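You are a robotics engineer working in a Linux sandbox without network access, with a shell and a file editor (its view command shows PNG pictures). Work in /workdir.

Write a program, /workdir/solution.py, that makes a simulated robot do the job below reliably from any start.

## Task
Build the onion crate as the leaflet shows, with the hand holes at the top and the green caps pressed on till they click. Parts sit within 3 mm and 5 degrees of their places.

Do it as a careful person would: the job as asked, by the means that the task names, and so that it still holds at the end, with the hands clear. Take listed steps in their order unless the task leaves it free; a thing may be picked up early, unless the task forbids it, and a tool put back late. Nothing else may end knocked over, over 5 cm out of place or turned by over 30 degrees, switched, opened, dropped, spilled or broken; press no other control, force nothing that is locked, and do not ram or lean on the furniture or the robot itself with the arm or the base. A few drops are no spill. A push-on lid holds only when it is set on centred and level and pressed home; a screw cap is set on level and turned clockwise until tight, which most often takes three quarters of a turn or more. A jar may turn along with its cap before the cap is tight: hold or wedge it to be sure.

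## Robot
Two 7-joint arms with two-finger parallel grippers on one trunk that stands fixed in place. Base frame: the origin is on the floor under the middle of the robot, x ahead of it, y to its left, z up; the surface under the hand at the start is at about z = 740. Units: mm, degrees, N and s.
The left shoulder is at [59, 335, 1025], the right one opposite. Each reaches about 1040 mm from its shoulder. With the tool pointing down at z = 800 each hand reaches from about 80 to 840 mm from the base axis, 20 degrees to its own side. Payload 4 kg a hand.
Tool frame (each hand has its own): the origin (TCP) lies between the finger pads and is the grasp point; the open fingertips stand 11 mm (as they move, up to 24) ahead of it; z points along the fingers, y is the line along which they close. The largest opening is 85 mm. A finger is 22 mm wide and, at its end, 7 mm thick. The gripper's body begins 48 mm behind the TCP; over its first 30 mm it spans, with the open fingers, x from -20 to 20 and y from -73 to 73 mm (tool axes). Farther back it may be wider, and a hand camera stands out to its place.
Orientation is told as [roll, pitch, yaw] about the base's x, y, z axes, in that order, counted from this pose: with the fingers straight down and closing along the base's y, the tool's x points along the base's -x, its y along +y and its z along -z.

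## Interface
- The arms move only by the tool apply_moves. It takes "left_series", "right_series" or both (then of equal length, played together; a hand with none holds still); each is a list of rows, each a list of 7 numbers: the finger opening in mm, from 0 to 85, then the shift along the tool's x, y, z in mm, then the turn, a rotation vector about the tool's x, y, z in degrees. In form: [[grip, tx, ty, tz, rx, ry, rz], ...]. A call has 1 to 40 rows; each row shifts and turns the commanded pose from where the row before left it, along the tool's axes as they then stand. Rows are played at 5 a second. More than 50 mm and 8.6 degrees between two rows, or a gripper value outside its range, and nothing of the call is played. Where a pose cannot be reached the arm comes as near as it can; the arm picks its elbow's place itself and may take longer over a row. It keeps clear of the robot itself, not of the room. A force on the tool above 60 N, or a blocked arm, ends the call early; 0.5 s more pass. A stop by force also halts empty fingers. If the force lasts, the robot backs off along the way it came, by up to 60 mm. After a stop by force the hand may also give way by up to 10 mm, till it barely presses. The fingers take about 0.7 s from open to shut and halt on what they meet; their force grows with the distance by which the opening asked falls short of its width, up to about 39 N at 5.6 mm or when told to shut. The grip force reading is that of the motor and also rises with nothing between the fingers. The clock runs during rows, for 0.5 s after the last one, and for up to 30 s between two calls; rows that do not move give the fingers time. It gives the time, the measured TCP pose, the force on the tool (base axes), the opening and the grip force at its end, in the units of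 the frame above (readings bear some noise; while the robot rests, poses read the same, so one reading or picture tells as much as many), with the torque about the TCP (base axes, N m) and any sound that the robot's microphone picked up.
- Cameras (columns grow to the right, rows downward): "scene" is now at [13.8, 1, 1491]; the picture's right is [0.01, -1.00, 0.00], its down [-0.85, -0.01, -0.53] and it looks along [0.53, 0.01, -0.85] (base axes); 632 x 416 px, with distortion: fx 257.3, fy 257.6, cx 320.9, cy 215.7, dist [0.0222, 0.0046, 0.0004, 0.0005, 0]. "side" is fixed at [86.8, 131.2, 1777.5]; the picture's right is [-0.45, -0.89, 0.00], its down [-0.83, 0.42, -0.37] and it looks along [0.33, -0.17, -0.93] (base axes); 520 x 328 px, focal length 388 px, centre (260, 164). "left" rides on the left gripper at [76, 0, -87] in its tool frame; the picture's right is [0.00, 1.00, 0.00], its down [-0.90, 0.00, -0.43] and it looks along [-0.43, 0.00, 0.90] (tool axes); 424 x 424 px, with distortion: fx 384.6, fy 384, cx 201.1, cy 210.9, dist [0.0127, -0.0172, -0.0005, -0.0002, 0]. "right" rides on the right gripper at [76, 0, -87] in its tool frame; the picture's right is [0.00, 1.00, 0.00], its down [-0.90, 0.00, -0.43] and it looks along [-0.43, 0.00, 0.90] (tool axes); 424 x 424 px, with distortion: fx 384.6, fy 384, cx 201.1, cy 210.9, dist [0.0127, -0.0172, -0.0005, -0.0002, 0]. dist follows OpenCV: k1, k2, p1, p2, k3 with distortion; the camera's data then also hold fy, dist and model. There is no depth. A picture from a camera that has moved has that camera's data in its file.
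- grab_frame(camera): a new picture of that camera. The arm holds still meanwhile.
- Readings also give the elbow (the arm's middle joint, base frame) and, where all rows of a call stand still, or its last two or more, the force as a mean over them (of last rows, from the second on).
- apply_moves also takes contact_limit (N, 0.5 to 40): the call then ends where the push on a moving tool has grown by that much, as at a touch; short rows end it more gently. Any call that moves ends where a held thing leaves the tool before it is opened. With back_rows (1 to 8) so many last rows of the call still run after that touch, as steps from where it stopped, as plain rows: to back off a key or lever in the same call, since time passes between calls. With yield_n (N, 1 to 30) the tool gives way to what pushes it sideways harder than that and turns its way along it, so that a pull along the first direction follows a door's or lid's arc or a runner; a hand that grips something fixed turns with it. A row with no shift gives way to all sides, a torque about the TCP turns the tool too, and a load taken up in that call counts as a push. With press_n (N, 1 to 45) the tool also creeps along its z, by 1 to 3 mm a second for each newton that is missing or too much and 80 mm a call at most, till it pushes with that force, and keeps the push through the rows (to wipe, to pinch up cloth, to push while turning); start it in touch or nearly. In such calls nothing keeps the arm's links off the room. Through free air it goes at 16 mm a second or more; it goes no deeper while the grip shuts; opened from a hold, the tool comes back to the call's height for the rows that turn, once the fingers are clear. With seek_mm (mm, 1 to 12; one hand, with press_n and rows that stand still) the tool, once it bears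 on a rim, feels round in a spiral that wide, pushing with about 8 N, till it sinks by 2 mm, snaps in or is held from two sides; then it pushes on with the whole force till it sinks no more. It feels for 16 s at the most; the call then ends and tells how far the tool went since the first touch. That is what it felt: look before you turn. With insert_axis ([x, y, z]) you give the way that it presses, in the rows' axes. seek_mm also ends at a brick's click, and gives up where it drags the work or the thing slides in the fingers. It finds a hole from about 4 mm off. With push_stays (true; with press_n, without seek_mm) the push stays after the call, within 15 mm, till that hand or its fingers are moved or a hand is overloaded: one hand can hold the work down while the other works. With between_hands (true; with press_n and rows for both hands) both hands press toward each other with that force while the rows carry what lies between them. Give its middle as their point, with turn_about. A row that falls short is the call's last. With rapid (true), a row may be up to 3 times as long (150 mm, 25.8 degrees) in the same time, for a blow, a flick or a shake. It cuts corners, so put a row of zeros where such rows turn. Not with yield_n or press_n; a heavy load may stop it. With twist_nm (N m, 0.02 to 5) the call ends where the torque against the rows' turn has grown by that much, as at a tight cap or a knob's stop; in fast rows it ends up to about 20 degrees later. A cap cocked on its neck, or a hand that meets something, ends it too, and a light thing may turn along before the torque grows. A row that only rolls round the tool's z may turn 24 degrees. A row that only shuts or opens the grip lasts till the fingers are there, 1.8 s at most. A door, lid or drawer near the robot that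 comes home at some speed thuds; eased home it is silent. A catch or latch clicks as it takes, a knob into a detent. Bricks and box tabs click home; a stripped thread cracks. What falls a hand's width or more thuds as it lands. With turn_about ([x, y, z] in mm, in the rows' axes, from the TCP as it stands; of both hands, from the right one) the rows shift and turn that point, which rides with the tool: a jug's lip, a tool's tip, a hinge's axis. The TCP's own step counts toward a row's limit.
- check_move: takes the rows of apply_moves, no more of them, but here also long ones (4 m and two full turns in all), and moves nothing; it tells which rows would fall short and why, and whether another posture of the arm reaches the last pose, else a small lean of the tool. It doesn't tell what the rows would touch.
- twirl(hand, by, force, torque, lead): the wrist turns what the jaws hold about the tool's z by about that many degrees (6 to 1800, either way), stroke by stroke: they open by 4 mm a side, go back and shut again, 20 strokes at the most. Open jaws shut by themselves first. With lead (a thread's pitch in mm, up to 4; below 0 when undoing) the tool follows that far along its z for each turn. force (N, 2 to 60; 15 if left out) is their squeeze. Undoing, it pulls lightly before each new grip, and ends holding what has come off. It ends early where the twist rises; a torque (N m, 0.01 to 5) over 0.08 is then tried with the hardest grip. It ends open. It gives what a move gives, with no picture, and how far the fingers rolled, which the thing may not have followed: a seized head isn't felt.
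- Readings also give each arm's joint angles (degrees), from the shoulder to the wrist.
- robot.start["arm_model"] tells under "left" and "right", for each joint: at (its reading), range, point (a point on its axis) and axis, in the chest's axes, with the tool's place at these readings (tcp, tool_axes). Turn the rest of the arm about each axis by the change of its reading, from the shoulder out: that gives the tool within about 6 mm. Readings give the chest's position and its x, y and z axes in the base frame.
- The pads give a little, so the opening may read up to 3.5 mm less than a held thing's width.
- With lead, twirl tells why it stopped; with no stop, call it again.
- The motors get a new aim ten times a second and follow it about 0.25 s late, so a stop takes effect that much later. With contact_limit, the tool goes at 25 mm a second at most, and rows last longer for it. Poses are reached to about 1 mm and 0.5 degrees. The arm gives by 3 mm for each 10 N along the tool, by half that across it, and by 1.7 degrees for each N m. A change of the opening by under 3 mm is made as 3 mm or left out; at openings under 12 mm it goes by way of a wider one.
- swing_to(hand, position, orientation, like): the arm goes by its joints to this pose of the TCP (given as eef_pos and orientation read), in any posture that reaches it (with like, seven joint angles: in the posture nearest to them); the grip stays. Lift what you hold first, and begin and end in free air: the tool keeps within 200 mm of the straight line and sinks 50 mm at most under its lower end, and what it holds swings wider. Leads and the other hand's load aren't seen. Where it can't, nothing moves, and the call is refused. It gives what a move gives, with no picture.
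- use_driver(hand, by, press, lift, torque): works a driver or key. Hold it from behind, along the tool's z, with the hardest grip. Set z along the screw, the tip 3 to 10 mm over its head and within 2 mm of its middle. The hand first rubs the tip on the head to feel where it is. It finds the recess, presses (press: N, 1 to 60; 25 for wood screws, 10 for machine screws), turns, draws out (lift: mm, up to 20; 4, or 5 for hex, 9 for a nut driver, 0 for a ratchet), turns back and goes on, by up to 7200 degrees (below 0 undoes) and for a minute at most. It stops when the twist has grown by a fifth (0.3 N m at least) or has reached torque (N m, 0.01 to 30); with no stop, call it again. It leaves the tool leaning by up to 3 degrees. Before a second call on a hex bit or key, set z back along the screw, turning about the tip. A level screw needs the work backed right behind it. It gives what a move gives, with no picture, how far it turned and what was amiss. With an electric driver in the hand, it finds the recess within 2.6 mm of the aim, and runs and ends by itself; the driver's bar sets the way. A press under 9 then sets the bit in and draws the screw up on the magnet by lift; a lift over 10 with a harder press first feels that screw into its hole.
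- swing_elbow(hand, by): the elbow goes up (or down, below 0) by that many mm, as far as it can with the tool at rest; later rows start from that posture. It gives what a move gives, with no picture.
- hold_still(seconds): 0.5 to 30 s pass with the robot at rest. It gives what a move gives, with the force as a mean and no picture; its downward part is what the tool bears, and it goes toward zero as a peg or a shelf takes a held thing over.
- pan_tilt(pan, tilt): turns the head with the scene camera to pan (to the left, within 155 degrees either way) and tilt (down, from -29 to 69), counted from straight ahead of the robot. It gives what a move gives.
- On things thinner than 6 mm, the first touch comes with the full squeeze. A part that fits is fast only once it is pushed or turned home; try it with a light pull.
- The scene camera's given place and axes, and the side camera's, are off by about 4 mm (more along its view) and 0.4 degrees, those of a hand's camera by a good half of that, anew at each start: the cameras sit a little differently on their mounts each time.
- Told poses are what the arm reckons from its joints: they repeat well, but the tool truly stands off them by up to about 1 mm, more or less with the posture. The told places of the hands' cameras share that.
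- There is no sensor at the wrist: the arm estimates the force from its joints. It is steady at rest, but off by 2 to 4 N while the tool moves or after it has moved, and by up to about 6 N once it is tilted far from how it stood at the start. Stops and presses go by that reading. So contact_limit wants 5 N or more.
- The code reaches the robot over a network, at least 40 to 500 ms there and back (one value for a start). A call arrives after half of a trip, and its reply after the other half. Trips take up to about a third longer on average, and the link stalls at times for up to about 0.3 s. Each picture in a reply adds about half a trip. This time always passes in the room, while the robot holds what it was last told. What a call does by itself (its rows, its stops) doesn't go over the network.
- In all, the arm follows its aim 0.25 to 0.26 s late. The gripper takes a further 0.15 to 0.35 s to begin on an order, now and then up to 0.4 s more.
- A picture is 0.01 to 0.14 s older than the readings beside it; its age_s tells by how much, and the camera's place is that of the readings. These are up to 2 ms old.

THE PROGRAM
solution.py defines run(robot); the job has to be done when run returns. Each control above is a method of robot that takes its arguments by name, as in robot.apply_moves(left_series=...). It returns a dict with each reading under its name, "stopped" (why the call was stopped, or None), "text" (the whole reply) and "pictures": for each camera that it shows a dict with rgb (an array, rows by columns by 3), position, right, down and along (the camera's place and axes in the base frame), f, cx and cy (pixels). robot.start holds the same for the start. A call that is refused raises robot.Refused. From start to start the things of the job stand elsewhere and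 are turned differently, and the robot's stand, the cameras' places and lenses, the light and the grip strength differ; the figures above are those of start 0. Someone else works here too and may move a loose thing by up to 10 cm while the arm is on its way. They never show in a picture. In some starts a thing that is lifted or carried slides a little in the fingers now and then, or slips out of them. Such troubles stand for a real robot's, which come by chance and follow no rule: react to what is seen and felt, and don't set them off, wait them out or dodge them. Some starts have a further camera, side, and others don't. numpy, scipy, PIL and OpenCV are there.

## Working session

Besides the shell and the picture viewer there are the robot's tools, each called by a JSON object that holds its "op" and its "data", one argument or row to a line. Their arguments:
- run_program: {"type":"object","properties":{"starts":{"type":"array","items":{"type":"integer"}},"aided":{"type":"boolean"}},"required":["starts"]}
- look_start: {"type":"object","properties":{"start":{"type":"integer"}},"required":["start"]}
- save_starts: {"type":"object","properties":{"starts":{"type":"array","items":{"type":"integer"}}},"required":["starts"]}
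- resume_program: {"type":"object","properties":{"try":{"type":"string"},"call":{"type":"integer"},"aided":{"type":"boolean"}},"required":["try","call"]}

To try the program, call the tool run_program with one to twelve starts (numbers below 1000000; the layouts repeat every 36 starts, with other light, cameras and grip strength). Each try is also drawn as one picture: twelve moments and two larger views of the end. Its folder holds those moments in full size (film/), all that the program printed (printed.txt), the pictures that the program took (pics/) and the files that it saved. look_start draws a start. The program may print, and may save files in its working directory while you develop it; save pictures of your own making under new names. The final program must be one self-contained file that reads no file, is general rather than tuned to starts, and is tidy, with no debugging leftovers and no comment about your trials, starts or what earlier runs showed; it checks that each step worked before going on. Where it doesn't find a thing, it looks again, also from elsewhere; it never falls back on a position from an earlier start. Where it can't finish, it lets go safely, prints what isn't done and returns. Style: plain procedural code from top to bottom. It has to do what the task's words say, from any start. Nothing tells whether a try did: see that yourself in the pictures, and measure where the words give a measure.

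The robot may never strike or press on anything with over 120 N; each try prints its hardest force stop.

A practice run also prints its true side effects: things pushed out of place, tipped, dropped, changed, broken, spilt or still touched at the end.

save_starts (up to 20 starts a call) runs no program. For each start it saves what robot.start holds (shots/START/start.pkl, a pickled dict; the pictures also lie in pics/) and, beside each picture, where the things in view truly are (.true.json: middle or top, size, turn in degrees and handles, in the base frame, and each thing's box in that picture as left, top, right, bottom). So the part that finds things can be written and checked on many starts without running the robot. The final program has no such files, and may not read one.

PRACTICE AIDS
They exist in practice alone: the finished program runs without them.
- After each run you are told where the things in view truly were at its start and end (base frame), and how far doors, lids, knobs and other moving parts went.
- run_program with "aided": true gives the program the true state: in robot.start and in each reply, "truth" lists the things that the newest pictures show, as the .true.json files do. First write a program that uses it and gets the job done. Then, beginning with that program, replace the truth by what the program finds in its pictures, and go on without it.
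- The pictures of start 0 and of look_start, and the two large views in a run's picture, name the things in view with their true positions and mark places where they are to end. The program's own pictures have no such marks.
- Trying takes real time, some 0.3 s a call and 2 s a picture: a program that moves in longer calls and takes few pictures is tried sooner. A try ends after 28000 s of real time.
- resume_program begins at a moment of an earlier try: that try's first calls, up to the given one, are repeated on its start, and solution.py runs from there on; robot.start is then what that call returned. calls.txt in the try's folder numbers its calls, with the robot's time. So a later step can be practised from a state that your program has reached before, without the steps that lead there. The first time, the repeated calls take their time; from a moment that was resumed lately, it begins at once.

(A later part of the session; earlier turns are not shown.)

```bash
cd /workdir && cat src/e_job.py src/z_run.py src/dev.py tools/off.py tools/show.py
```

```text
# ---------------------------------------------------------------- getting to know the table

def resting(part, across=3.0, turn=2.0):
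    """A body for a part that stands on something: it can only have shifted and turned level."""
    return body([part], frame(middle_of(part)), (across, across, 0.02, 0.15, 0.15, turn))


def wake_up(robot):
    """Note where the arms are, and bring both into a known posture at the sides."""
    start = robot.start
    job.clear()
    job.update(robot=robot, now=start, things=[])
    chest = from_axes(start["chest position"], start["chest axes"])
    for hand in OTHER:
        job[hand] = {"aim": measured(hand), "grip": 85, "holds": None, "correction": np.eye(4),
                     "shoulder": apply(chest, start["arm_model"][hand]["point"][1])}
    for hand in OTHER:
        move(hand, [shifted(job[hand]["aim"], UP * max(TABLE + 330 - job[hand]["aim"][2, 3], 0))])
        position = [400.0, SIDE[hand] * 520.0, TABLE + 330]
        job["now"] = robot.swing_to(hand=hand, position=position, orientation=[0, 0, SIDE[hand] * 90],
                                    like=HOME_JOINTS[hand])
        job[hand]["aim"] = tool_pose(position, SIDE[hand] * 90)
        log(hand, job["now"][hand + "_joint angles"], posture(hand, job[hand]["aim"])["roll"])  #DEV
    job["now"] = robot.pan_tilt(pan=0, tilt=56)


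def survey():
    """Find the board, the two mats with their parts and the leaflet in the scene picture."""
    view = look("scene")
    for kind, z, low, high in (("board", TABLE + 18, (250, -350, -90), (820, 350, 81)),
                               ("left mat", MAT, (150, 0, -27), (620, 620, 27)),
                               ("right mat", MAT, (230, -620, -27), (700, 0, 27))):
        pose, score = find_by_colour(view, kind, z, low, high)
        log(kind, step_of(pose), score)  #DEV
        job[kind] = new_part(kind, pose)
        job[kind]["parts"] = [new_part(name, pose @ place) for name, place in LAID_OUT.get(kind, [])]
        job["things"] += [job[kind]] + job[kind]["parts"]
    x, y = job["board"]["pose"][:2, 3]
    pose, score = find_by_colour(view, "leaflet", TABLE, (x + 60, y - 250, -27), (x + 350, y + 250, 27))
    job["leaflet"] = new_part("leaflet", pose @ LEAFLET_LEAN)
    job["things"].append(job["leaflet"])
    note_caps(view)


def loose(kind):
    return [thing for thing in job["things"] if thing["kind"] == kind and not thing.get("placed")]


def forget(part):
    job["things"][:] = others_than(part)


def others_than(part):
    return [thing for thing in job["things"] if thing is not part]


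def note_caps(view):
    """Add the caps that a picture shows and that aren't known yet."""
    for spot in green_spots(view):
        known = [middle_of(cap) for cap in job["things"] if cap["kind"] == "cap"]
        if all(norm(np.cross(middle - spot, unit(spot - view["pose"][:3, 3]))) > 20 for middle in known):
            job["things"].append(new_part("cap", cap_pose(spot, UP)))


def calibrate(hand):
    """Look at the hand's own mat from several sides, to place its parts and the camera on its mount."""
    mat = job[hand + " mat"]
    target = np.mean([middle_of(part) for part in mat["parts"]], axis=0)
    together = body([mat] + mat["parts"], frame(target), (15, 15, 0, 0, 0, 3))
    mount = body([], None, (2.5, 2.5, 3.5, 0.3, 0.3, 0.3))
    for roll, aside in ((120, 0), (85, 50), (20, -60), (-50, 60), (-125, -50)):
        poses = [aimed_at(target, 310, yaw, (0, 0)) @ frame((0, aside, 0)) for yaw in range(0, 360, 5)]
        pose = min(poses, key=lambda p: abs(posture(hand, p)["roll"] + SIDE[hand] * roll))
        if posture(hand, pose)["strain"] > 1 or travel(hand, raised(pose, underside(hand)), rest=3):
            continue
        view = look(hand)
        mount["members"].append(view), mount["start"].append(view["told"])
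        move_body(mount, mount["step"])
        if len(mount["members"]) == 1:
            search([view], together, (22, 22, 0, 0, 0, 3), 5.0)
            search([view], together, (4, 4, 0, 0, 0, 1), 2.0)
        fit(mount["members"], [together, mount], reaches=(7, 5, 3.5, 2.5))
        log(hand, roll, job["now"][hand + "_joint angles"], mount["step"], together["step"], np.array([p["found"] for p in mat["parts"]]))  #DEV
    fit(mount["members"], [mount] + [resting(part, 1.0, 1.0) for part in mat["parts"]], reaches=(3.5, 2.5, 2.5))
    job[hand]["correction"] = frame(mount["step"][:3], mount["step"][3:])
    log(hand, mount["step"], mount["doubt"], np.array([p["found"] for p in mat["parts"]]))  #DEV
    keep("cal_" + hand, mount["members"])  #DEV


def inspect_cap(hand, cap):
    """Look at a cap from three sides, to see where it lies and which way up. False if it is gone."""
    views = []
    for roll in (110, 0, -110)[::1 if posture(hand, job[hand]["aim"])["roll"] > 0 else -1]:
        poses = [aimed_at(middle_of(cap), 290, yaw, (0, -lean)) for yaw in range(0, 360, 10) for lean in (0, 12)]
        arms = [posture(hand, raised(pose, underside(hand))) for pose in poses]
        best = np.argmin([abs(arm["roll"] - roll) + 60 * arm["strain"] + 5 * (k % 2 == 0) for k, arm in enumerate(arms)])
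        travel(hand, raised(poses[best], underside(hand)), rest=2)
        views.append(look(hand))
        spots = [spot for spot in green_spots(views[-1]) if norm(spot - middle_of(cap)) < (25 if len(views) == 1 else 8)]
        if spots:
            cap["pose"] = cap_pose(min(spots, key=lambda spot: norm(spot - middle_of(cap))), UP)
            cap["seen"] = True
    if not cap.get("seen"):
        forget(cap)
        return False
    middle = middle_of(cap)
    fit(views, [body([cap], frame(middle), (2, 2, 0.5, 0, 0, 0))])
    axis = cap_axis(views, middle_of(cap))
    if axis[2] < 0.99:
        cap["pose"] = cap_pose(middle_of(cap), axis)
        fit(views, [body([cap], frame(middle), (1, 1, 0.5, 5, 5, 5))], reaches=(2.5, 2.5))
        axis = cap["pose"][:3, 2]
        cap["pose"] = cap_pose(middle_of(cap), axis if axis[2] > -0.98 else -UP)
    log("cap", middle_of(cap), "tilt", angle_between(cap["pose"][:3, 2], UP), cap["found"])  #DEV
    keep("cap", views)  #DEV
    return True


def run(robot):
    wake_up(robot)
    survey()
    calibrate("right")
    park("right")
    calibrate("left")
    find_crate()
    for step in leaflet_steps():
        shoulder = job[HANDLING[step[0]["kind"]]["hand"]]["shoulder"]
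        for slot in sorted(step, key=lambda slot: norm((job["board"]["pose"] @ slot["seats"][0])[:3, 3] - shoulder)):
            if len(crate_parts()) == 2 and overreach(job["board"]["pose"]) > 25:
                draw_crate_nearer()
            if not add_part(slot):
                print("failed", slot["kind"])
                return
    park("left"), park("right")


# ---- development hooks
import pickle, time
np.set_printoptions(precision=2, suppress=True, linewidth=200)
LOG = open("log.txt", "w")
KEPT = [0]
def log(*a):
    print("%6.1f" % job["now"]["time_s"], *[round(float(x), 2) if isinstance(x, (float, np.floating)) else x for x in a], file=LOG, flush=True)
def keep(name, views):
    KEPT[0] += 1
    slim = lambda p: {k: v for k, v in p.items() if k in ("kind", "pose", "found", "shown", "placed")}
    out = []
    for v in views:
        d = {k: x for k, x in v.items() if k not in ("image", "parts", "edge maps", "colours")}
        d["png"] = cv2.imencode(".png", np.round(v["image"] * 255).astype(np.uint8))[1]
        d["parts"] = [slim(p) for p in v["parts"]]
        out.append(d)
    pickle.dump(out, open("k%03d_%s.pkl" % (KEPT[0], name.replace(" ", "_")), "wb"))
# offline helpers
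import sys,glob,pickle,json,numpy as np,cv2
np.set_printoptions(precision=2,suppress=True,linewidth=170)
exec(''.join(open(f).read() for f in sorted(glob.glob('/workdir/src/[a-z]_*.py'))))
def truth(s):
    th={}
    for f in glob.glob(f'/workdir/shots/{s}/pics/*.true.json'):
        for t in json.load(open(f))['things']: th[(t['name'],tuple(t['centre']))]=t
    return list(th.values())
def true_parts(s):
    T=truth(s); g=lambda n:[t for t in T if t['name']==n]
    b=g('bottom board')[0]; board=new_part('board',level(*b['centre'][:2],758,b['yaw']))
    sl=sorted(g('slat')+g('top rail'),key=lambda t:t['centre'][0]); d=np.subtract(sl[-1]['centre'],sl[0]['centre'])
    lm=new_part('left mat',level(*sl[0]['centre'][:2],748,np.degrees(np.arctan2(d[1],d[0]))))
    po=sorted(g('corner post'),key=lambda t:t['centre'][1]); d=np.subtract(po[-1]['centre'],po[0]['centre'])
    rm=new_part('right mat',level(*np.mean([t['centre'] for t in po],0)[:2],748,np.degrees(np.arctan2(d[1],d[0]))-90))
    P=[board,lm,rm]
    for m in (lm,rm): P+=[new_part(k,m['pose']@q) for k,q in LAID_OUT[m['kind']]]
    return P
def overlay(view,parts,sc=2,rot=None):
    im=cv2.resize((view['image'][:,:,::-1]**0.85*255).astype(np.uint8),None,fx=sc,fy=sc,interpolation=cv2.INTER_CUBIC)
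    if parts:
        e=visible_edges(view,parts); off,sure=match_edges(view,e,2.5)
        for p,o,s in zip(e['pixels'],off,sure):
            c=(0,255,0) if s>0.1 and abs(o)<1 else (0,0,255)
            cv2.circle(im,tuple(np.round((p*sc+(sc-1)/2)*16).astype(int)),12,c,-1,cv2.LINE_AA,4)
    if rot is None: rot=view['camera'] in('left','right')
    return np.ascontiguousarray(im[::-1,::-1]) if rot else im
def sheet(ims,cols,f='/workdir/view/a.png'):
    H=max(i.shape[0] for i in ims);W=max(i.shape[1] for i in ims)
    ims=[cv2.copyMakeBorder(i,0,H-i.shape[0],0,W-i.shape[1],0) for i in ims]
    while len(ims)%cols: ims.append(np.zeros_like(ims[0]))
    cv2.imwrite(f,np.vstack([np.hstack(ims[i:i+cols]) for i in range(0,len(ims),cols)]))
HE0={'right':frame([-1.63,1.02,.49],[-.15,.08,.05]),'left':frame([.12,-2.19,4.88],[-.06,.06,.06])}
def oldview(f,cam,parts,gap=85):
    p=pickle.load(open(f,'rb')); v=make_view(cam,p,HE0.get(cam,np.eye(4)),parts,[])
    if cam in HE0: v['hands']=[(v['told']@inv(CAMERA_ON_TOOL),hand_boxes(gap)[:10])]
    return v
def log(*a): print(*a)
def keep(*a): pass
def kept(f):
    vs=pickle.load(open(glob.glob(f)[0],'rb'))
    for v in vs: v['image']=cv2.imdecode(v['png'],-1).astype(np.float32)/255; v['parts']=vs[0]['parts']
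    return vs
def edge_report(groups,kinds,reach=4,least=0.2):
    acc={}
    for views,parts in groups:
      for v in views:
        e=visible_edges(v,parts); off,sure=match_edges(v,e,reach)
        for k,p in enumerate(parts):
            if p['kind'] not in kinds: continue
            m=(e['owner']==k)&(sure>0.3)
            J=np.einsum('ni,nij->nj',e['normal'][m],pixel_motion(v,e['points'][m],p['pose']))[:,:3]
            for n,j,o,l in zip(e['number'][m],J,off[m],e['local'][m]): acc.setdefault((p['kind'],n),[]).append(np.r_[j,o,l])
    for (kind,n),a in sorted(acc.items()):
        a=np.array(a)
        if len(a)<12: continue
        w=np.ones(len(a))
        for it in range(8):
            N=(a[:,:3].T*w)@a[:,:3]+np.eye(3)*1.0; x=np.linalg.solve(N,(a[:,:3].T*w)@a[:,3]); r=a[:,3]-a[:,:3]@x; w=1/(1+(r/0.5)**2)
        if norm(x)>least: print(kind,n,len(a),'from',a[:,4:].min(0),'to',a[:,4:].max(0),'off',x,'res %.2f'%np.median(abs(r)))
# show.py cols scale files... : overlays of kept views
exec(open('/workdir/tools/off.py').read())
ims=[]
for f in sys.argv[3:]:
    for v in kept(f):
        im=overlay(v,[p for p in v['parts'] if p['kind']!='leaflet'],float(sys.argv[2])); cv2.putText(im,f.split('/')[-1][:-4]+' '+v['camera'],(3,14),0,0.5,(0,255,255),1); ims.append(im)
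sheet(ims,int(sys.argv[1]))
```

```bash
cd /workdir && cat src/f_build.py
```

```text
# ---------------------------------------------------------------- choosing a grasp

AXES = np.eye(3)

# For each kind: its hand, its width in the fingers, the opening that goes round it, the axes along which the
# fingers may close, the point that they grip, its shifts along the part, and how far it is ahead of the TCP.
HANDLING = {
    "post": {"hand": "right", "width": 24, "open": 42, "axes": AXES[:2], "point": 91, "alongs": (0,), "ahead": 4},
    "end board": {"hand": "right", "width": 7, "open": 26, "axes": AXES[1:2], "point": 94, "alongs": (0, -12, 12),
                  "ahead": 4},
    "slat": {"hand": "left", "width": 7, "open": 18, "axes": AXES[1:2], "point": 19, "alongs": (0, -15, 15, -30, 30),
             "ahead": 12},
    "rail": {"hand": "left", "width": 26, "open": 34, "axes": AXES[1:2], "point": 5, "alongs": (0, -20, 20),
             "ahead": 14},
    "cap": {"hand": "right", "width": 24, "open": 36, "axes": [level(0, 0, 0, a)[:3, 0] for a in range(0, 180, 30)],
            "point": 12, "alongs": (0,), "ahead": 16},
}


def grasps_of(part):
    """Tool poses for gripping a part as it lies, each with a cost for leaning and being off its middle."""
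    how = HANDLING[part["kind"]]
    for axis, sign in itertools.product(how["axes"], (1, -1)):
        y = sign * part["pose"][:3, :3] @ axis
        if abs(y[2]) < 0.3:
            down = unit(y * y[2] - UP)
            for lean, along in itertools.product(range(-60, 61, 10), how["alongs"]):
                tool = from_axes(apply(part["pose"], (along, 0, how["point"])), [np.cross(y, down), y, down])
                cost = (lean / 30) ** 2 + (along / 45) ** 2 + 10 * abs(y[2])
                yield cost, tool @ frame(turn=(0, lean, 0)) @ frame((0, 0, -how["ahead"]))


def ways_to_carry(hand, parts, goals):
    """The best ways to take one of these parts to a goal, within reach and touching nothing.

    goals(grasp) lists where the part may go when it is held so, as (cost, pose, name).
    """
    kind = parts[0]["kind"]
    grip = HANDLING[kind]["open"]
    choices = []
    for part in parts:
        for cost, pick in grasps_of(part):
            grasp = inv(part["pose"]) @ pick
            points = np.vstack([box_corners(hand_boxes(grip)), apply(inv(grasp), box_corners(SHAPES[kind]["bounds"]))])
            strain = reach_strain(hand, pick, points)
            for extra, goal, name in goals(grasp) if strain < 1 else ():
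                put = goal @ grasp
                put_strain = reach_strain(hand, put, points) if put[2, 2] < -0.3 and abs(put[2, 1]) < 0.35 else 1
                if put_strain < 1:
                    choices.append({"cost": cost + extra + 2 * (strain ** 2 + put_strain ** 2), "part": part,
                                    "pick": pick, "goal": goal, "name": name, "points": points})
    ways = []
    for way in sorted(choices, key=lambda way: way["cost"])[:300]:
        if len(ways) >= 6 and way["cost"] > sorted(w["cost"] for w in ways)[5]:
            break
        part = way["part"]
        for lift in {"post": (0, 6, 12), "cap": (0, 2, 4)}.get(kind, (0, 4, 8)):
            way["grasp"] = inv(part["pose"]) @ shifted(way["pick"], UP * lift)
            room = min(clearance(pose @ way["grasp"], grip, others_than(part)) for pose in (part["pose"], way["goal"]))
            if room > 1.5:
                way["cost"] += max(0.5 - room / 10, 0) + lift / 30
                way["room"] = room, lift  #DEV
                ways.append(way)
                break
    return sorted(ways, key=lambda way: way["cost"])[:6]


def reach_strain(hand, pose, points):
    return max(posture(hand, tool)["strain"] for tool in (pose, raised(pose, points)))


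def steer(hand, tool, wanted, gain=1.0):
    """The pose to ask for, so that the tool, now truly at one pose, comes to the wanted one."""
    return stepped(tool, gain * step_of(inv(tool) @ wanted)) @ inv(tool) @ job[hand]["aim"]


# ---------------------------------------------------------------- taking a part

def hover_over(hand, way):
    job[hand]["grip"] = 60
    travel(hand, raised(shifted(way["part"]["pose"] @ way["grasp"], UP * 50), underside(hand)))


def can_carry(hand, way):
    pick, put = way["part"]["pose"] @ way["grasp"], way["goal"] @ way["grasp"]
    return can_reach(hand, [pick] + thinned(over_the_top(hand, pick, put, way["points"])) + [put])


def grip_part(hand, way):
    """Look at a part from just above it, then go round it and shut the fingers."""
    part, grasp = way["part"], way["grasp"]
    how = HANDLING[part["kind"]]
    job[hand]["grip"] = how["open"] + 14
    move(hand, [shifted(part["pose"] @ grasp, UP * 45)], rest=3)
    view = look(hand)
    lying = resting(part, turn=0 if part["kind"] == "cap" else 2)
    fit([view], [lying], reaches=(8, 5, 3.5, 2.5))
    log("take", part["kind"], lying["step"][[0, 1, 5]], "found", part["found"], int(part["shown"]), "lag", step_of(inv(job[hand]["aim"]) @ view["tool"])[:3])  #DEV
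    keep("take_" + part["kind"], [view])  #DEV
    if part["found"] < 0.5:
        return False
    set_grip(hand, how["open"])
    stopped = move(hand, [steer(hand, view["tool"], part["pose"] @ grasp)], contact_limit=10)
    if stopped is None:
        set_grip(hand, 0)
    log("gripped", stopped, opening(hand), job["now"][hand + "_ft_force"])  #DEV
    return stopped is None and is_holding(hand, part)


def is_holding(hand, part):
    return abs(opening(hand) - HANDLING[part["kind"]]["width"] + 0.5) < 3


def take(hand, way):
    """Grip a part and lift it out of its place."""
    if not grip_part(hand, way):
        let_go(hand, way["part"]["kind"])
        return False
    job[hand].update({"holds": way["part"], "in hand": inv(way["grasp"])})
    move_by(hand, UP * 24, stride=8)
    return True


def let_go(hand, kind):
    """Open the fingers a little, and go straight up."""
    set_grip(hand, HANDLING[kind]["open"])
    job[hand]["holds"] = None
    move_by(hand, UP * 30, stride=15)
    job[hand]["grip"] = 60
    move(hand, [raised(job[hand]["aim"], underside(hand))], rest=2)


# ---------------------------------------------------------------- putting it in

def crate_parts():
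    return [job["board"]] + [thing for thing in job["things"] if thing.get("placed")]


def crate_body(across=3.0, turn=1.0):
    return body(crate_parts(), job["board"]["pose"], (across, across, 0, 0, 0, turn))


def watcher_body(view):
    return body([view], None, (0.7, 0.7, 0.7, 0.1, 0.1, 0.1))


def watch(hand, way, slot):
    """Bring the idle hand's camera to where it sees the part go in, across the crate's corner."""
    board = job["board"]["pose"]
    target = apply(way["goal"], SHAPES[slot["kind"]]["middle"]) + UP * slot["entry"] * 0.7
    pick, put = way["part"]["pose"] @ way["grasp"], way["goal"] @ way["grasp"]

    def misfit(sight):
        x, y, z = sight @ board[:3, :3]
        wanted = {"end board": 30, "slat": 60, "rail": 60}.get(slot["kind"], 45)
        across, down = np.degrees(np.arctan2(abs(y), abs(x))), np.degrees(np.arcsin(-z))
        return ((across - wanted) / 40) ** 2 + ((down - 28) / 25) ** 2 + max(SIDE[hand] * sight[1] + 0.3, 0)

    job[hand]["grip"] = 85
    return go_to_view(hand, target, 340, misfit, [put] + thinned(over_the_top(OTHER[hand], pick, put, way["points"])))


def measure_held(hand, slack):
    """Find the crate and the held part in both hands' pictures. Returns the tool's true pose."""
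    part = job[hand]["holds"]
    views = [look(hand), look(OTHER[hand])]
    tool = views[0]["tool"]
    part["pose"] = tool @ job[hand]["in hand"]
    held = body([part], tool, (2 * slack, 0.7, 2 * slack, 0.5, 2 * slack, 0.5))
    crate = crate_body()
    watcher = watcher_body(views[1])
    fit(views, [crate, held, watcher], reaches=(7, 5, 3.5, 2.5, 2.5))
    job[hand]["in hand"] = inv(tool) @ part["pose"]
    log("  held", held["step"], "f", part["found"], int(part["shown"]), "crate", crate["step"][[0, 1, 5]], job["board"]["found"], "w", watcher["step"][:3])  #DEV
    keep("held_" + part["kind"], views)  #DEV
    return tool


def misplacement(part, pose):
    """How far the part stands sideways, at its worst, from where it would be at that pose."""
    points = box_corners(SHAPES[part["kind"]]["bounds"]) * ((0, 0, 1) if part["kind"] == "cap" else 1)
    return norm((apply(part["pose"], points) - apply(pose, points))[:, :2], axis=1).max()


def line_up(hand, seat, height):
    """Bring the held part to a height over its seat, correcting by the pictures till it is true."""
    part = job[hand]["holds"]
    tool, gain = measure_held(hand, 1.5), 1.0
    for attempt in range(4):
        wanted = shifted(job["board"]["pose"] @ seat, UP * height)
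        aim = steer(hand, tool, wanted @ inv(job[hand]["in hand"]), gain)
        move(hand, [shifted(aim, UP * 6), aim], stride=20, rest=2)
        tool = measure_held(hand, 0.5)
        wanted = shifted(job["board"]["pose"] @ seat, UP * height)
        off = misplacement(part, wanted)
        log("  off", step_of(inv(wanted) @ part["pose"]), off)  #DEV
        if off < 0.75:
            break
        gain = 0.65 if off < 2 else 1.0


def push_down(hand, distance, force):
    """Move down till the push has grown by this force, and tell how far the tool truly went."""
    before = measured(hand)
    stopped = move_by(hand, -UP * distance, stride=5 if force < 10 else 2, rest=1, contact_limit=force)
    log("  push", distance, force, "stopped" if stopped else "-", measured(hand)[:3, 3] - before[:3, 3], job["now"][hand + "_ft_force"])  #DEV
    return before[2, 3] - measured(hand)[2, 3]


def press_home(hand, force):
    """Push on firmly, then ease off. Returns how far the tool went."""
    aim = job[hand]["aim"]
    went = push_down(hand, 0.7 * force, force)
    move(hand, [shifted(aim, UP * (1.5 - went))], stride=5)
    return went


def put_in(hand, way, slot):
    part, seat = way["part"], way["name"]
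    travel(hand, raised(job["board"]["pose"] @ seat @ way["grasp"], underside(hand)), rest=2)
    line_up(hand, seat, slot["entry"] + 4)
    depth = part["pose"][2, 3] - (job["board"]["pose"] @ seat)[2, 3]
    short = depth - push_down(hand, depth + 3, 8)
    log("down short", short)  #DEV
    short -= press_home(hand, 30 if slot["kind"] == "cap" else 14)
    log("pressed short", short)  #DEV
    let_go(hand, part["kind"])
    views = [look(hand), look(OTHER[hand])]
    part["pose"] = job["board"]["pose"] @ seat
    own = body([part], part["pose"], (1, 1, 2, 1, 1, 1))
    fit(views, [crate_body(), own, watcher_body(views[1])], reaches=(7, 5, 3.5, 2.5, 2.5))
    log("placed", step_of(inv(job["board"]["pose"] @ seat) @ part["pose"]), part["found"])  #DEV
    keep("placed_" + part["kind"], views)  #DEV
    part.update(placed=True, pose=job["board"]["pose"] @ seat)
    return short < 3


# ---------------------------------------------------------------- turning a cap the right way up

def free_spots():
    """Places on the right mat where a cap can be set down, well away from everything else."""
    mat = job["right mat"]["pose"]
    spots = apply(mat, [(x, y, 0) for x in (-85, -55, 45, 112) for y in (-105, -50, 0, 50, 105)])
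    return [spot for spot in spots if all(norm(middle_of(cap) - spot) > 45 for cap in loose("cap"))]


def cap_goals(hand, cap, tilts):
    """Goals for setting a cap down at one of these tilts, given as (cost, tilt)."""
    shoulder = job[hand]["shoulder"]
    spots = sorted(free_spots(), key=lambda spot: abs(norm((spot - shoulder)[:2]) - 460))[:5]

    def goals(grasp):
        spin = level(0, 0, 0, np.degrees(np.arctan2(grasp[0, 1], grasp[1, 1])))
        for (cost, tilt), sign in itertools.product(tilts, (1, -1)):
            turned = frame(turn=(0, sign * tilt, 0)) @ spin @ frame(-SHAPES["cap"]["middle"])
            lean = angle_between((turned @ grasp)[:3, 2], -UP)
            for spot, yaw in itertools.product(spots, range(0, 360, 30)) if lean < 62 else ():
                goal = level(*(spot + UP * (14.5 + tilt % 106 / 15)), yaw) @ turned
                toward = unit(goal[:2, 2]) @ unit((shoulder - spot)[:2]) if tilt > 90 else 0.3
                yield cost + (lean / 30) ** 2 + 3 * (toward - 0.3) ** 2, goal, None

    return goals


def turn_cap(cap):
    """Turn a fallen cap upright, or else to where that can be done next time."""
    for tilts in ([(0, 0), (0.5, 10), (1.5, 20)], [(0, 106)]):
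        for hand in ("right", "left"):
            for way in ways_to_carry(hand, [cap], cap_goals(hand, cap, tilts)):
                log("turn", hand, way["cost"], way["room"], "leans", yaw_and_lean(way["pick"])[1], yaw_and_lean(way["goal"] @ way["grasp"])[1], "to", way["goal"][:3, 3], way["goal"][:3, 2])  #DEV
                park(OTHER[hand])
                hover_over(hand, way)
                if can_carry(hand, way):
                    if take(hand, way):
                        travel(hand, shifted(way["goal"] @ way["grasp"], UP * 8))
                        push_down(hand, 10, 6)
                        let_go(hand, "cap")
                        cap["pose"] = way["goal"]
                    cap["seen"] = False
                    return True
    return False


# ---------------------------------------------------------------- keeping the crate within reach

def overreach(board):
    """By how much the crate's seats lie farther out than the hands work well."""
    corners = apply(board, [(x, y, 0) for x, y in CORNERS]) - job["right"]["shoulder"]
    sides = apply(board, [(0, 65, 0), (0, -65, 0)]) - job["left"]["shoulder"]
    return max(norm(corners[:, :2], axis=1).max() - 745, norm(sides[:, :2], axis=1).max() - 650)


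def nearer_place():
    """The smallest shift of the board, clear of everything else, that brings it within reach."""
    board = job["board"]["pose"]
    mats = [job["left mat"], job["right mat"]]
    front = max(apply(mat["pose"], SHAPES[mat["kind"]]["wire"])[:, 0].min() for mat in mats)
    others = [thing for thing in job["things"] if all(thing is not part for part in crate_parts())]
    wire = np.vstack([apply(thing["pose"], SHAPES[thing["kind"]]["wire"]) for thing in others])
    wire = wire[wire[:, 2] < TABLE + 30] * (1, 1, 0) + UP * (board[2, 3] - 1)

    def room(shift):
        return distance_to_boxes(apply(inv(shifted(board, shift)), wire), SHAPES["board"]["boxes"])

    least = min(room(np.zeros(3)) - 1, 12)
    shifts = [np.array([x, y, 0.0]) for x in range(-220, 1, 10) for y in range(-100, 101, 10)]
    for shift in sorted(shifts, key=lambda s: 10 * max(overreach(shifted(board, s)), 0) + norm(s)):
        on_table = apply(shifted(board, shift), SHAPES["board"]["wire"])[:, 0].min() > front
        if on_table and all(room(shift * t) > least for t in (1, 0.75, 0.5, 0.25)):
            return shift
    return np.zeros(3)


def draw_crate_nearer():
    """Slide the crate nearer by a post or an end board that already stands in it."""
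    shift = nearer_place()
    log("draw", overreach(job["board"]["pose"]), shift, overreach(shifted(job["board"]["pose"], shift)))  #DEV
    handles = [part for part in crate_parts() if part["kind"] in ("post", "end board")]
    for part in handles if norm(shift) > 15 else ():
        for way in ways_to_carry("right", [part], lambda grasp: [(0, shifted(part["pose"], shift), None)])[:2]:
            park("left")
            hover_over("right", way)
            pick = part["pose"] @ way["grasp"]
            if can_reach("right", [pick, shifted(pick, shift)]):
                before, pose = measured("right"), part["pose"]
                if grip_part("right", way):
                    before = measured("right")
                    move_by("right", shift - UP, stride=6)
                    log("drawn", job["now"]["right_ft_force"], job["now"]["right_ft_torque"])  #DEV
                part["pose"] = pose
                for member in crate_parts():
                    member["pose"] = shifted(member["pose"], (measured("right") - before)[:3, 3] * (1, 1, 0))
                let_go("right", part["kind"])
                park("right")
                find_crate()
                return


def find_crate():
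    """Place the crate exactly, from the left hand's camera."""
    board = job["board"]
    go_to_view("left", middle_of(board), 360, lambda sight: (1 + sight[2]) * 6)
    view = look("left")
    crate = crate_body(15, 3)
    search([view], crate, (24, 24, 0, 0, 0, 5), 5.0)
    fit([view], [crate], reaches=(7, 5, 3.5, 2.5))
    log("board", crate["step"], board["found"], step_of(board["pose"]))  #DEV


# ---------------------------------------------------------------- the job

def leaflet_steps():
    """The leaflet's steps in order. Each has slots: a kind of part, the poses on the board in which
    it sits right, and how far above them it enters."""
    def slot(kind, x, y, z, yaws, entry):
        return {"kind": kind, "seats": [level(x, y, z, yaw) for yaw in yaws], "entry": entry}

    steps = [[slot("post", x, y, 0, [180 + 90 * k], TENON) for k, (x, y) in enumerate(CORNERS)],
             [slot("end board", x, 0, 0, (90, 270), POST_HEIGHT) for x in (105, -105)]]
    steps += [[slot("slat", 0, y, z, (0, 180), POST_HEIGHT - z) for y in (65, -65)] for z in (0, 34, 68)]
    steps.append([slot("rail", 0, y, POST_HEIGHT, (0, 180), PIN_HEIGHT) for y in (65, -65)])
    steps.append([slot("cap", x, y, POST_HEIGHT + 10, range(0, 360, 30), PIN_HEIGHT - 10) for x, y in CORNERS])
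    return steps


def ready_caps():
    """Find a cap, turn it upright if it has fallen over, and return it."""
    for attempt in range(8):
        if not loose("cap"):
            park("left"), park("right")
            note_caps(look("scene"))
        if not loose("cap"):
            break
        cap = min(loose("cap"), key=lambda cap: (not cap.get("seen"), cap["pose"][2, 2] < 0.9, middle_of(cap)[1]))
        if not cap.get("seen") and not inspect_cap("right", cap):
            continue
        if cap["pose"][2, 2] > 0.9:
            return [cap]
        if not turn_cap(cap):
            break
    return []


def add_part(slot):
    kind = slot["kind"]
    hand = HANDLING[kind]["hand"]
    parts = ready_caps() if kind == "cap" else loose(kind)
    goals = [(0, job["board"]["pose"] @ seat, seat) for seat in slot["seats"]]
    for way in ways_to_carry(hand, parts, lambda grasp: goals) if parts else ():
        log("WAY", kind, way["cost"], "room", way["room"], "grasp", way["grasp"][:3, 3], yaw_and_lean(way["grasp"])[1], "rolls", int(posture(hand, way["pick"])["roll"]), int(posture(hand, way["goal"] @ way["grasp"])["roll"]))  #DEV
        if arms_apart(hand, raised(way["pick"], way["points"]), job[OTHER[hand]]["aim"]) < 80:
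            park(OTHER[hand])
        hover_over(hand, way)
        if watch(OTHER[hand], way, slot) and can_carry(hand, way):
            return take(hand, way) and put_in(hand, way, slot)
    return False
```

```bash
cd /workdir && cut -c1-220 runs/012_start0/log.txt | tail -42; echo ------; cut -c1-260 runs/012_start7/log.txt | tail -22
```

```text
 152.6   off [ 0.24  0.23  0.32  0.27 -0.08 -0.51] 0.49
 156.0   push 23.02 8 - [  0.2  -0.3 -19.6] [-3.7, 2.2, 8.7]
 156.0 down short 0.42
 158.0    NEW stopped in row 6 (right hand) the force on the tool changed by as much as was asked; the commanded pose now lies on the row's line, as far along as the tool got
 158.0   push 9.8 14 stopped [0.2 0.2 0. ] [-1.9, 2.0, 3.9]
 159.0 pressed short 0.42
 164.0 placed [ 0.2   0.08  0.03 -0.03  0.04 -0.54] 0.81
 164.0 WAY post 0.12 room (np.float64(31.329925495350633), 0) grasp [ 0.7   0.   94.94] [-0.   10.05] rolls 71 37
 175.8 take post [ 0.11  0.31 -0.64] found 0.88 109 lag [ 1.92  2.66 -3.77]
 183.4 gripped None 23.9 [-0.9, 1.9, 5.4]
 188.3   held [ 0.72  0.01 -0.29 -0.06 -0.59  0.02] f 0.81 180 crate [-0.18 -0.5  -0.01] 0.85 w [ 0.8  -0.54  0.81]
 192.9   held [-0.18 -0.02  0.39 -0.    0.14  0.  ] f 0.82 177 crate [-0.23 -0.05 -0.04] 0.86 w [ 0.92 -0.62  0.55]
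 192.9   off [-0.38 -0.91 -0.57 -0.03  0.53  0.07] 1.14
 196.1   held [-0.19 -0.    0.33 -0.    0.14  0.03] f 0.82 179 crate [-0.09  0.22 -0.01] 0.85 w [ 1.02 -0.65  0.68]
 196.1   off [-0.14 -0.44 -0.11 -0.03  0.16  0.04] 0.49
 199.6   push 22.59 8 - [  0.2   0.4 -20.1] [-1.1, -1.2, 5.6]
 199.6 down short -0.51
 201.7    NEW stopped in row 6 (right hand) the force on the tool changed by as much as was asked; the commanded pose now lies on the row's line, as far along as the tool got
 201.7   push 9.8 14 stopped [0.2 0.4 0. ] [-0.4, -1.4, 2.0]
 202.8 pressed short -0.51
 206.2    resync right [ 2.43  4.32 -6.64  0.37  0.06 -0.07] None None []
 207.6 placed [-0.01 -0.11 -0.52 -0.05 -0.09 -0.01] 0.91
 207.6 WAY post 0.84 room (np.float64(30.81979192052297), 0) grasp [ 1.37  0.   94.76] [-0.   20.04] rolls 101 -63
 220.0 take post [ 0.29  0.23 -0.87] found 0.88 100 lag [0.97 0.16 0.15]
 227.4 gripped None 23.9 [-1.0, 2.1, 2.4]
 233.3   held [ 1.53 -0.52 -0.57 -0.59 -0.77 -0.13] f 0.72 274 crate [-0.3  -0.32 -0.03] 0.94 w [0.64 0.32 0.2 ]
 237.9   held [ 0.72  0.45  0.56  0.04 -0.57 -0.24] f 0.63 241 crate [0.27 0.16 0.07] 0.92 w [0.59 0.51 0.04]
 237.9   off [-0.59  0.2   6.42  0.06 -0.53  0.39] 1.77
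 240.9    resync right [ 4.24 -1.06 -9.09 -0.03  0.28 -0.08] None None []
 240.9   held [ 0.04  0.23  0.    0.13 -0.37 -0.19] f 0.64 240 crate [0.4  0.09 0.02] 0.93 w [0.42 0.62 0.33]
 240.9   off [-0.43 -0.45  6.03 -0.06 -0.45  0.2 ] 1.47
 244.0   held [ 0.32  0.15  0.27 -0.23 -0.4  -0.27] f 0.65 237 crate [-0.46  0.06  0.01] 0.93 w [0.6  0.51 0.03]
 244.0   off [-0.77 -0.22  6.06  0.02 -0.33  0.44] 1.54
 247.1   held [ 0.3   0.03  0.61 -0.22 -0.96 -0.29] f 0.64 241 crate [ 0.08 -0.02 -0.02] 0.93 w [0.56 0.49 0.16]
 247.1   off [-0.75 -0.38  5.34  0.13 -0.57  0.19] 2.11
 250.2    NEW stopped in row 4 (right hand) the force on the tool changed by as much as was asked; the commanded pose now lies on the row's line, as far along as the tool got
 250.2    resync right [ 5.15 -1.17 -6.11 -0.04  0.79  0.16] stopped in row 4 (right hand): the force on the tool changed by as much as was asked; the commanded pose now lies on the row's line, as far along as the tool g
 250.2   push 28.04 8 stopped [ 1.   0.  -5.7] [-3.0, -3.1, 0.6]
 250.2 down short 19.34
 252.3   push 9.8 14 - [ 0.   0.8 -7.3] [-1.4, -4.1, 4.9]
 253.3 pressed short 12.04
 258.0 placed [-0.46  0.42 -0.17  0.25  0.02 -0.37] 0.88
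------
  64.7 left -125 [20.7, 13.2, 23.7, 109.9, -6.3, 58.1, -104.3] [-1.2   2.39 -0.84  0.15 -0.11 -0.16] [ 5.14 -4.14 -0.    0.    0.   -0.59] [0.99 0.97 0.97 0.98 0.98 0.98 0.99 1.  ]
  64.7 left [-1.19  2.5  -0.93  0.18 -0.12 -0.16] [0.14 0.14 0.11 0.03 0.03 0.02] [0.99 0.96 0.97 0.98 0.98 0.98 0.99 1.  ]
  71.6 board [ 7.08 11.43 -0.   -0.    0.    0.41] 1.0 [530.64 -19.09 758.     0.     0.   -84.41]
  71.6 WAY post 0.0 room (np.float64(12.801856195297443), 0) grasp [ 0.  0. 95.] [ 0.   -0.03] rolls -97 -36
  82.9 take post [ 0.2  -0.14 -0.02] found 0.86 190 lag [ 0.82 -1.37 -0.35]
  90.2 gripped None 24.0 [-0.2, 1.2, -1.1]
  95.7   held [-0.09  0.02 -0.93  0.12 -0.26 -0.2 ] f 0.92 424 crate [ 1.31  2.28 -0.07] 1.0 w [ 1.95 -0.23  0.18]
  99.9   held [ 1.64  0.04 -1.06 -0.05  1.73  0.2 ] f 0.54 461 crate [0.03 0.07 0.01] 0.99 w [ 1.17 -0.04 -1.26]
  99.9   off [ 4.86 -0.03  1.27 -0.02 -1.76  0.  ] 5.34
 102.5   held [ 0.41 -0.04 -0.4  -0.04  0.95 -0.04] f 0.48 460 crate [-0.06  0.16  0.03] 0.99 w [ 1.46 -0.1  -1.09]
 102.5   off [ 2.39 -0.41  0.01  0.1  -1.22 -0.01] 2.75
 105.2   held [-0.77 -0.    0.7   0.02 -0.19  0.08] f 0.55 462 crate [-0.18 -0.35  0.37] 0.71 w [ 0.79 -0.33  0.09]
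 105.2   off [-2.33  0.43 -0.43 -0.22  0.28 -0.44] 2.49
 107.8   held [-0.57 -0.03  0.54  0.04 -0.71  0.07] f 0.64 462 crate [-0.   -0.19  0.26] 0.64 w [ 0.43 -0.41  0.75]
 107.8   off [-1.89 -0.18 -0.64 -0.2   1.   -0.27] 2.22
 110.2    NEW stopped in row 3 (right hand) the force on the tool changed by as much as was asked; the commanded pose now lies on the row's line, as far along as the tool got
 110.2   push 22.06 8 stopped [ 0.5 -0.3 -2.5] [-0.6, 0.6, -1.1]
 110.2 down short 16.56
 112.1    NEW stopped in row 6 (right hand) the force on the tool changed by as much as was asked; the commanded pose now lies on the row's line, as far along as the tool got
 112.1   push 9.8 14 stopped [ 2.4  0.6 -0.4] [-0.3, 0.3, -0.4]
 113.1 pressed short 16.16
 117.5 placed [-0.31 -5.35 -0.53  0.79 -1.09  0.73] 0.18
```

```bash
cd /workdir && grep -E "NEW|STOP|resync|short|placed|WAY|cap " runs/012_start6/log.txt | cut -c1-200 | tail -100; ls runs/012_start6 | head -20
```

```text
 267.3 pressed short 0.67
 270.9    resync right [-8.57  0.72 11.77 -0.1  -0.1  -0.12] None None []
 272.5 placed [ 0.01 -0.23  0.09  0.07 -0.02  0.19] 0.88
 272.5 WAY end board 0.0 room (np.float64(20.341464232156657), 0) grasp [-0.  0. 98.] [ 0.   -0.05] rolls -115 36
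 308.4 down short 0.13
 310.3    NEW stopped in row 6 (right hand) the force on the tool changed by as much as was asked; the commanded pose now lies on the row's line, as far along as the tool got
 311.3 pressed short 0.03
 315.7 placed [ 0.32  2.78 -0.11  1.19  0.32  0.17] 0.83
 315.7 WAY end board 2.08 room (np.float64(7.432615690059109), 0) grasp [-2.57  0.   97.06] [  0.   -40.03] rolls -76 -92
 322.2    NEW right hand out of reach, approached as far as the arm can row 16 (row 16: joint 6 at its end (1 is at the shoulder); short by 16.0 mm and 8.0 degrees)
 322.2    resync right [-71.81  92.86  56.41 -36.73  13.03 -58.25] None None []
 354.9 down short 0.36
 356.9    resync right [-9.02 -2.21 -9.95 -0.02 -0.54 -0.19] None None []
 357.9 pressed short 0.06
 362.0    resync right [ 9.59  2.23 11.11 -0.1   0.36  0.2 ] None None []
 363.5 placed [ 0.32  1.81  0.35  1.08  0.07 -0.18] 0.89
 363.5 WAY slat 0.17 room (np.float64(4.470272439093833), 0) grasp [-2.08  0.   30.82] [-0.    9.98] rolls 107 54
 400.5    NEW stopped in row 24 (left hand) the force on the tool changed by as much as was asked; the commanded pose now lies on the row's line, as far along as the tool got
 400.5 down short 0.23
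 402.4    NEW stopped in row 5 (left hand) the force on the tool changed by as much as was asked; the commanded pose now lies on the row's line, as far along as the tool got
 403.3 pressed short 0.23
 408.1 placed [ 0.14 -0.53 -0.22  0.15 -0.01 -0.12] 0.9
 408.1 WAY slat 0.18 room (np.float64(4.46283915670449), 0) grasp [15.  0. 31.] [-0.    0.01] rolls -85 47
 449.8    NEW stopped in row 24 (left hand) the force on the tool changed by as much as was asked; the commanded pose now lies on the row's line, as far along as the tool got
 449.8 down short 0.27
 451.7    NEW stopped in row 6 (left hand) the force on the tool changed by as much as was asked; the commanded pose now lies on the row's line, as far along as the tool got
 452.7 pressed short 0.27
 457.5 placed [-0.25  0.14 -0.13 -0.14  0.21 -0.  ] 0.92
 457.5 WAY slat 0.04 room (np.float64(7.518666830867346), 0) grasp [ 0.  0. 31.] [0.   0.02] rolls -85 37
 492.8    NEW stopped in row 17 (left hand) the force on the tool changed by as much as was asked; the commanded pose now lies on the row's line, as far along as the tool got
 492.8 down short 1.0
 494.7    NEW stopped in row 6 (left hand) the force on the tool changed by as much as was asked; the commanded pose now lies on the row's line, as far along as the tool got
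 495.6 pressed short 1.0
 500.3 placed [ 0.79  0.08 -0.07 -0.18 -0.14 -0.06] 0.97
 500.3 WAY slat 0.09 room (np.float64(4.452962831104571), 0) grasp [-0.  0. 31.] [-0.   -0.01] rolls -82 45
 537.8 down short 0.21
 539.7    NEW stopped in row 6 (left hand) the force on the tool changed by as much as was asked; the commanded pose now lies on the row's line, as far along as the tool got
 540.8 pressed short 0.41
 545.9 placed [-0.28  0.03 -0.27 -0.64  0.08 -0.02] 0.97
 545.9 WAY slat 0.07 room (np.float64(7.504148421271225), 0) grasp [-0.02 -0.   31.  ] [ 0.   -0.08] rolls -80 36
 582.6    NEW stopped in row 10 (left hand) the force on the tool changed by as much as was asked; the commanded pose now lies on the row's line, as far along as the tool got
 582.6 down short 0.98
 584.5    NEW stopped in row 6 (left hand) the force on the tool changed by as much as was asked; the commanded pose now lies on the row's line, as far along as the tool got
 585.5 pressed short 0.98
 590.3 placed [ 0.6   0.08  0.1  -0.16 -0.08  0.02] 0.96
 590.3 WAY slat 0.61 room (np.float64(1.6057483270769808), 8) grasp [ 0.01 -0.   39.  ] [-0.    0.03] rolls -88 44
 598.6    resync left [ 3.67 -5.17 -5.75  0.58 -0.2   0.49] None None []
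 632.6 down short 0.32
 634.7    NEW stopped in row 6 (left hand) the force on the tool changed by as much as was asked; the commanded pose now lies on the row's line, as far along as the tool got
 635.6 pressed short 0.22
 640.5 placed [-0.55  0.07 -0.32 -0.55  0.2  -0.02] 0.96
 640.5 WAY rail 0.13 room (np.float64(3.886809696334808), 0) grasp [ 0.  0. 19.] [0.   0.01] rolls -89 35
 673.1 down short 0.14
 675.2    NEW stopped in row 6 (left hand) the force on the tool changed by as much as was asked; the commanded pose now lies on the row's line, as far along as the tool got
 676.1 pressed short 0.24
 680.2 placed [-0.91 -1.03  0.03 -1.44 -0.1   0.18] 0.85
 680.2 WAY rail 0.49 room (np.float64(5.0559200267803135), 0) grasp [ 0. -0. 19.] [-0.    0.01] rolls -91 44
 712.7 down short 0.14
 714.8    NEW stopped in row 6 (left hand) the force on the tool changed by as much as was asked; the commanded pose now lies on the row's line, as far along as the tool got
 715.7 pressed short 0.44
 720.0 placed [ 0.22  0.6  -0.08 -0.28 -0.11  0.08] 0.84
 735.2 cap [ 421.21 -238.41  751.6 ] tilt 0.0 0.81
 735.2 WAY cap 0.58 room (np.float64(1.6000371907715305), 4) grasp [ 2.78  0.   31.76] [ -0. -10.] rolls -29 -41
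 758.0 take cap [-0.29 -0.4  -0.  ] found 0.56 39 lag [-0.67  0.38  0.03]
 775.4    NEW stopped in row 5 (right hand) the force on the tool changed by as much as was asked; the commanded pose now lies on the row's line, as far along as the tool got
 775.4 down short 1.54
 778.5    NEW heard snap
 778.5    resync right [ -0.3   -2.37 -12.42   0.22   1.06   0.45] None None []
 779.4 pressed short -6.16
 782.9    resync right [ 0.37  0.71 13.21 -0.36 -0.44 -0.04] None None []
 784.7 placed [-0.5   0.76 -0.09  0.01 -0.06 -0.09] 0.6
 799.8 cap [ 442.42 -191.48  759.47] tilt 0.0 0.59
 799.8 WAY cap 0.04 room (np.float64(6.2982847668314434), 0) grasp [ 0. -0. 28.] [-0.  0.] rolls 44 35
 806.2    resync left [-5.63  4.11 -4.01  0.03  0.47 -0.27] None None []
 806.2 WAY cap 0.04 room (np.float64(6.2982847668314434), 0) grasp [ 0. -0. 28.] [-0.  0.] rolls 44 65
 809.7 take cap [ 0.76  0.18 -0.  ] found 0.52 40 lag [0.21 1.11 0.6 ]
 828.1 down short 1.16
 831.2    NEW heard snap
 831.2    resync right [  1.59   1.37 -20.01  -0.69   0.36   0.15] None None []
 832.2 pressed short -3.54
 835.9    resync right [-1.96 -1.62 20.    0.62 -0.04 -0.05] None None []
 837.2 placed [ 0.2  -0.19 -2.42  0.34 -0.01  0.04] 0.76
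 851.9 cap [437.54 -85.   759.42] tilt 0.0 0.69
 851.9 WAY cap 0.26 room (np.float64(4.42369906152976), 0) grasp [-2.41  1.39 27.76] [-0. 10.] rolls -107 -3
 862.4 take cap [ 0.25  0.3  -0.  ] found 0.6 37 lag [ 1.36 -0.14 -0.58]
 880.1 down short 1.88
 883.2    NEW heard snap
 883.2    resync right [  8.46  -0.21 -23.14  -0.01   1.27  -0.02] None None []
 884.4 pressed short -0.02
 887.8    resync right [-6.52 -0.55 23.   -0.25 -1.23 -0.41] None None []
 889.1 placed [ 0.49  0.71  0.99 -0.02 -0.05  0.13] 0.79
 904.9 cap [512.61 -34.64 759.4 ] tilt 0.0 0.65
 904.9 WAY cap 1.22 room (np.float64(3.4910775322400696), 2) grasp [ 4.   -6.93 27.86] [ 0. 30.] rolls 115 -62
 915.6 take cap [-0.32 -0.19 -0.  ] found 0.7 44 lag [ 0.32 -0.15 -0.29]
 937.9 down short -1.48
 941.0    NEW heard snap
 941.0    resync right [ 12.35  -1.65 -16.12   0.21   1.13   0.34] None None []
 941.9 pressed short -3.58
 945.6    resync right [-12.76   1.77  18.12  -0.24  -1.37   0.08] None None []
 946.9 placed [-0.12 -0.91 -0.79  0.23 -0.04  0.1 ] 0.76
calls.txt
film
film.png
k001_cal_right.pkl
k002_cal_left.pkl
k003_take_post.pkl
k004_held_post.pkl
k005_held_post.pkl
k006_placed_post.pkl
k007_take_post.pkl
k008_take_post.pkl
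k009_held_post.pkl
k010_held_post.pkl
k011_held_post.pkl
k012_held_post.pkl
k013_placed_post.pkl
k014_take_post.pkl
k015_held_post.pkl
k016_held_post.pkl
k017_placed_post.pkl
```

```bash
cd /workdir && ls runs/012_start0/k*.pkl | tail -9 | xargs -n1 basename; ls runs/012_start7/k*.pkl | xargs -n1 basename; tail -22 runs/012_start0/calls.txt | cut -c1-250; sed -n 1,200p runs/012_start6/log.txt | grep -E -A8 "^ (775.4|828.1)" | cut -c1-220 | head -40
```

```text
k015_held_post.pkl
k016_placed_post.pkl
k017_take_post.pkl
k018_held_post.pkl
k019_held_post.pkl
k020_held_post.pkl
k021_held_post.pkl
k022_held_post.pkl
k023_placed_post.pkl
k001_cal_right.pkl
k002_cal_left.pkl
k003_take_post.pkl
k004_held_post.pkl
k005_held_post.pkl
k006_held_post.pkl
k007_held_post.pkl
k008_held_post.pkl
k009_placed_post.pkl
121 233.7 s grab_frame
122 234.1 s grab_frame
123 237.9 s apply_moves
124 238.2 s grab_frame
125 238.7 s grab_frame
126 240.9 s apply_moves
127 241.2 s grab_frame
128 241.7 s grab_frame
129 244.0 s apply_moves
130 244.3 s grab_frame
131 244.8 s grab_frame
132 247.1 s apply_moves
133 247.4 s grab_frame
134 247.9 s grab_frame
135 250.2 s apply_moves
136 252.3 s apply_moves
137 253.3 s apply_moves
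138 255.3 s apply_moves
139 256.6 s apply_moves
140 258.0 s apply_moves
141 258.3 s grab_frame
142 258.8 s grab_frame
```

```bash
cd /workdir && python3 tools/show.py 4 1.1 runs/012_start7/k004* runs/012_start7/k005* runs/012_start7/k007* runs/012_start7/k009*
```

```text
(no output)
```

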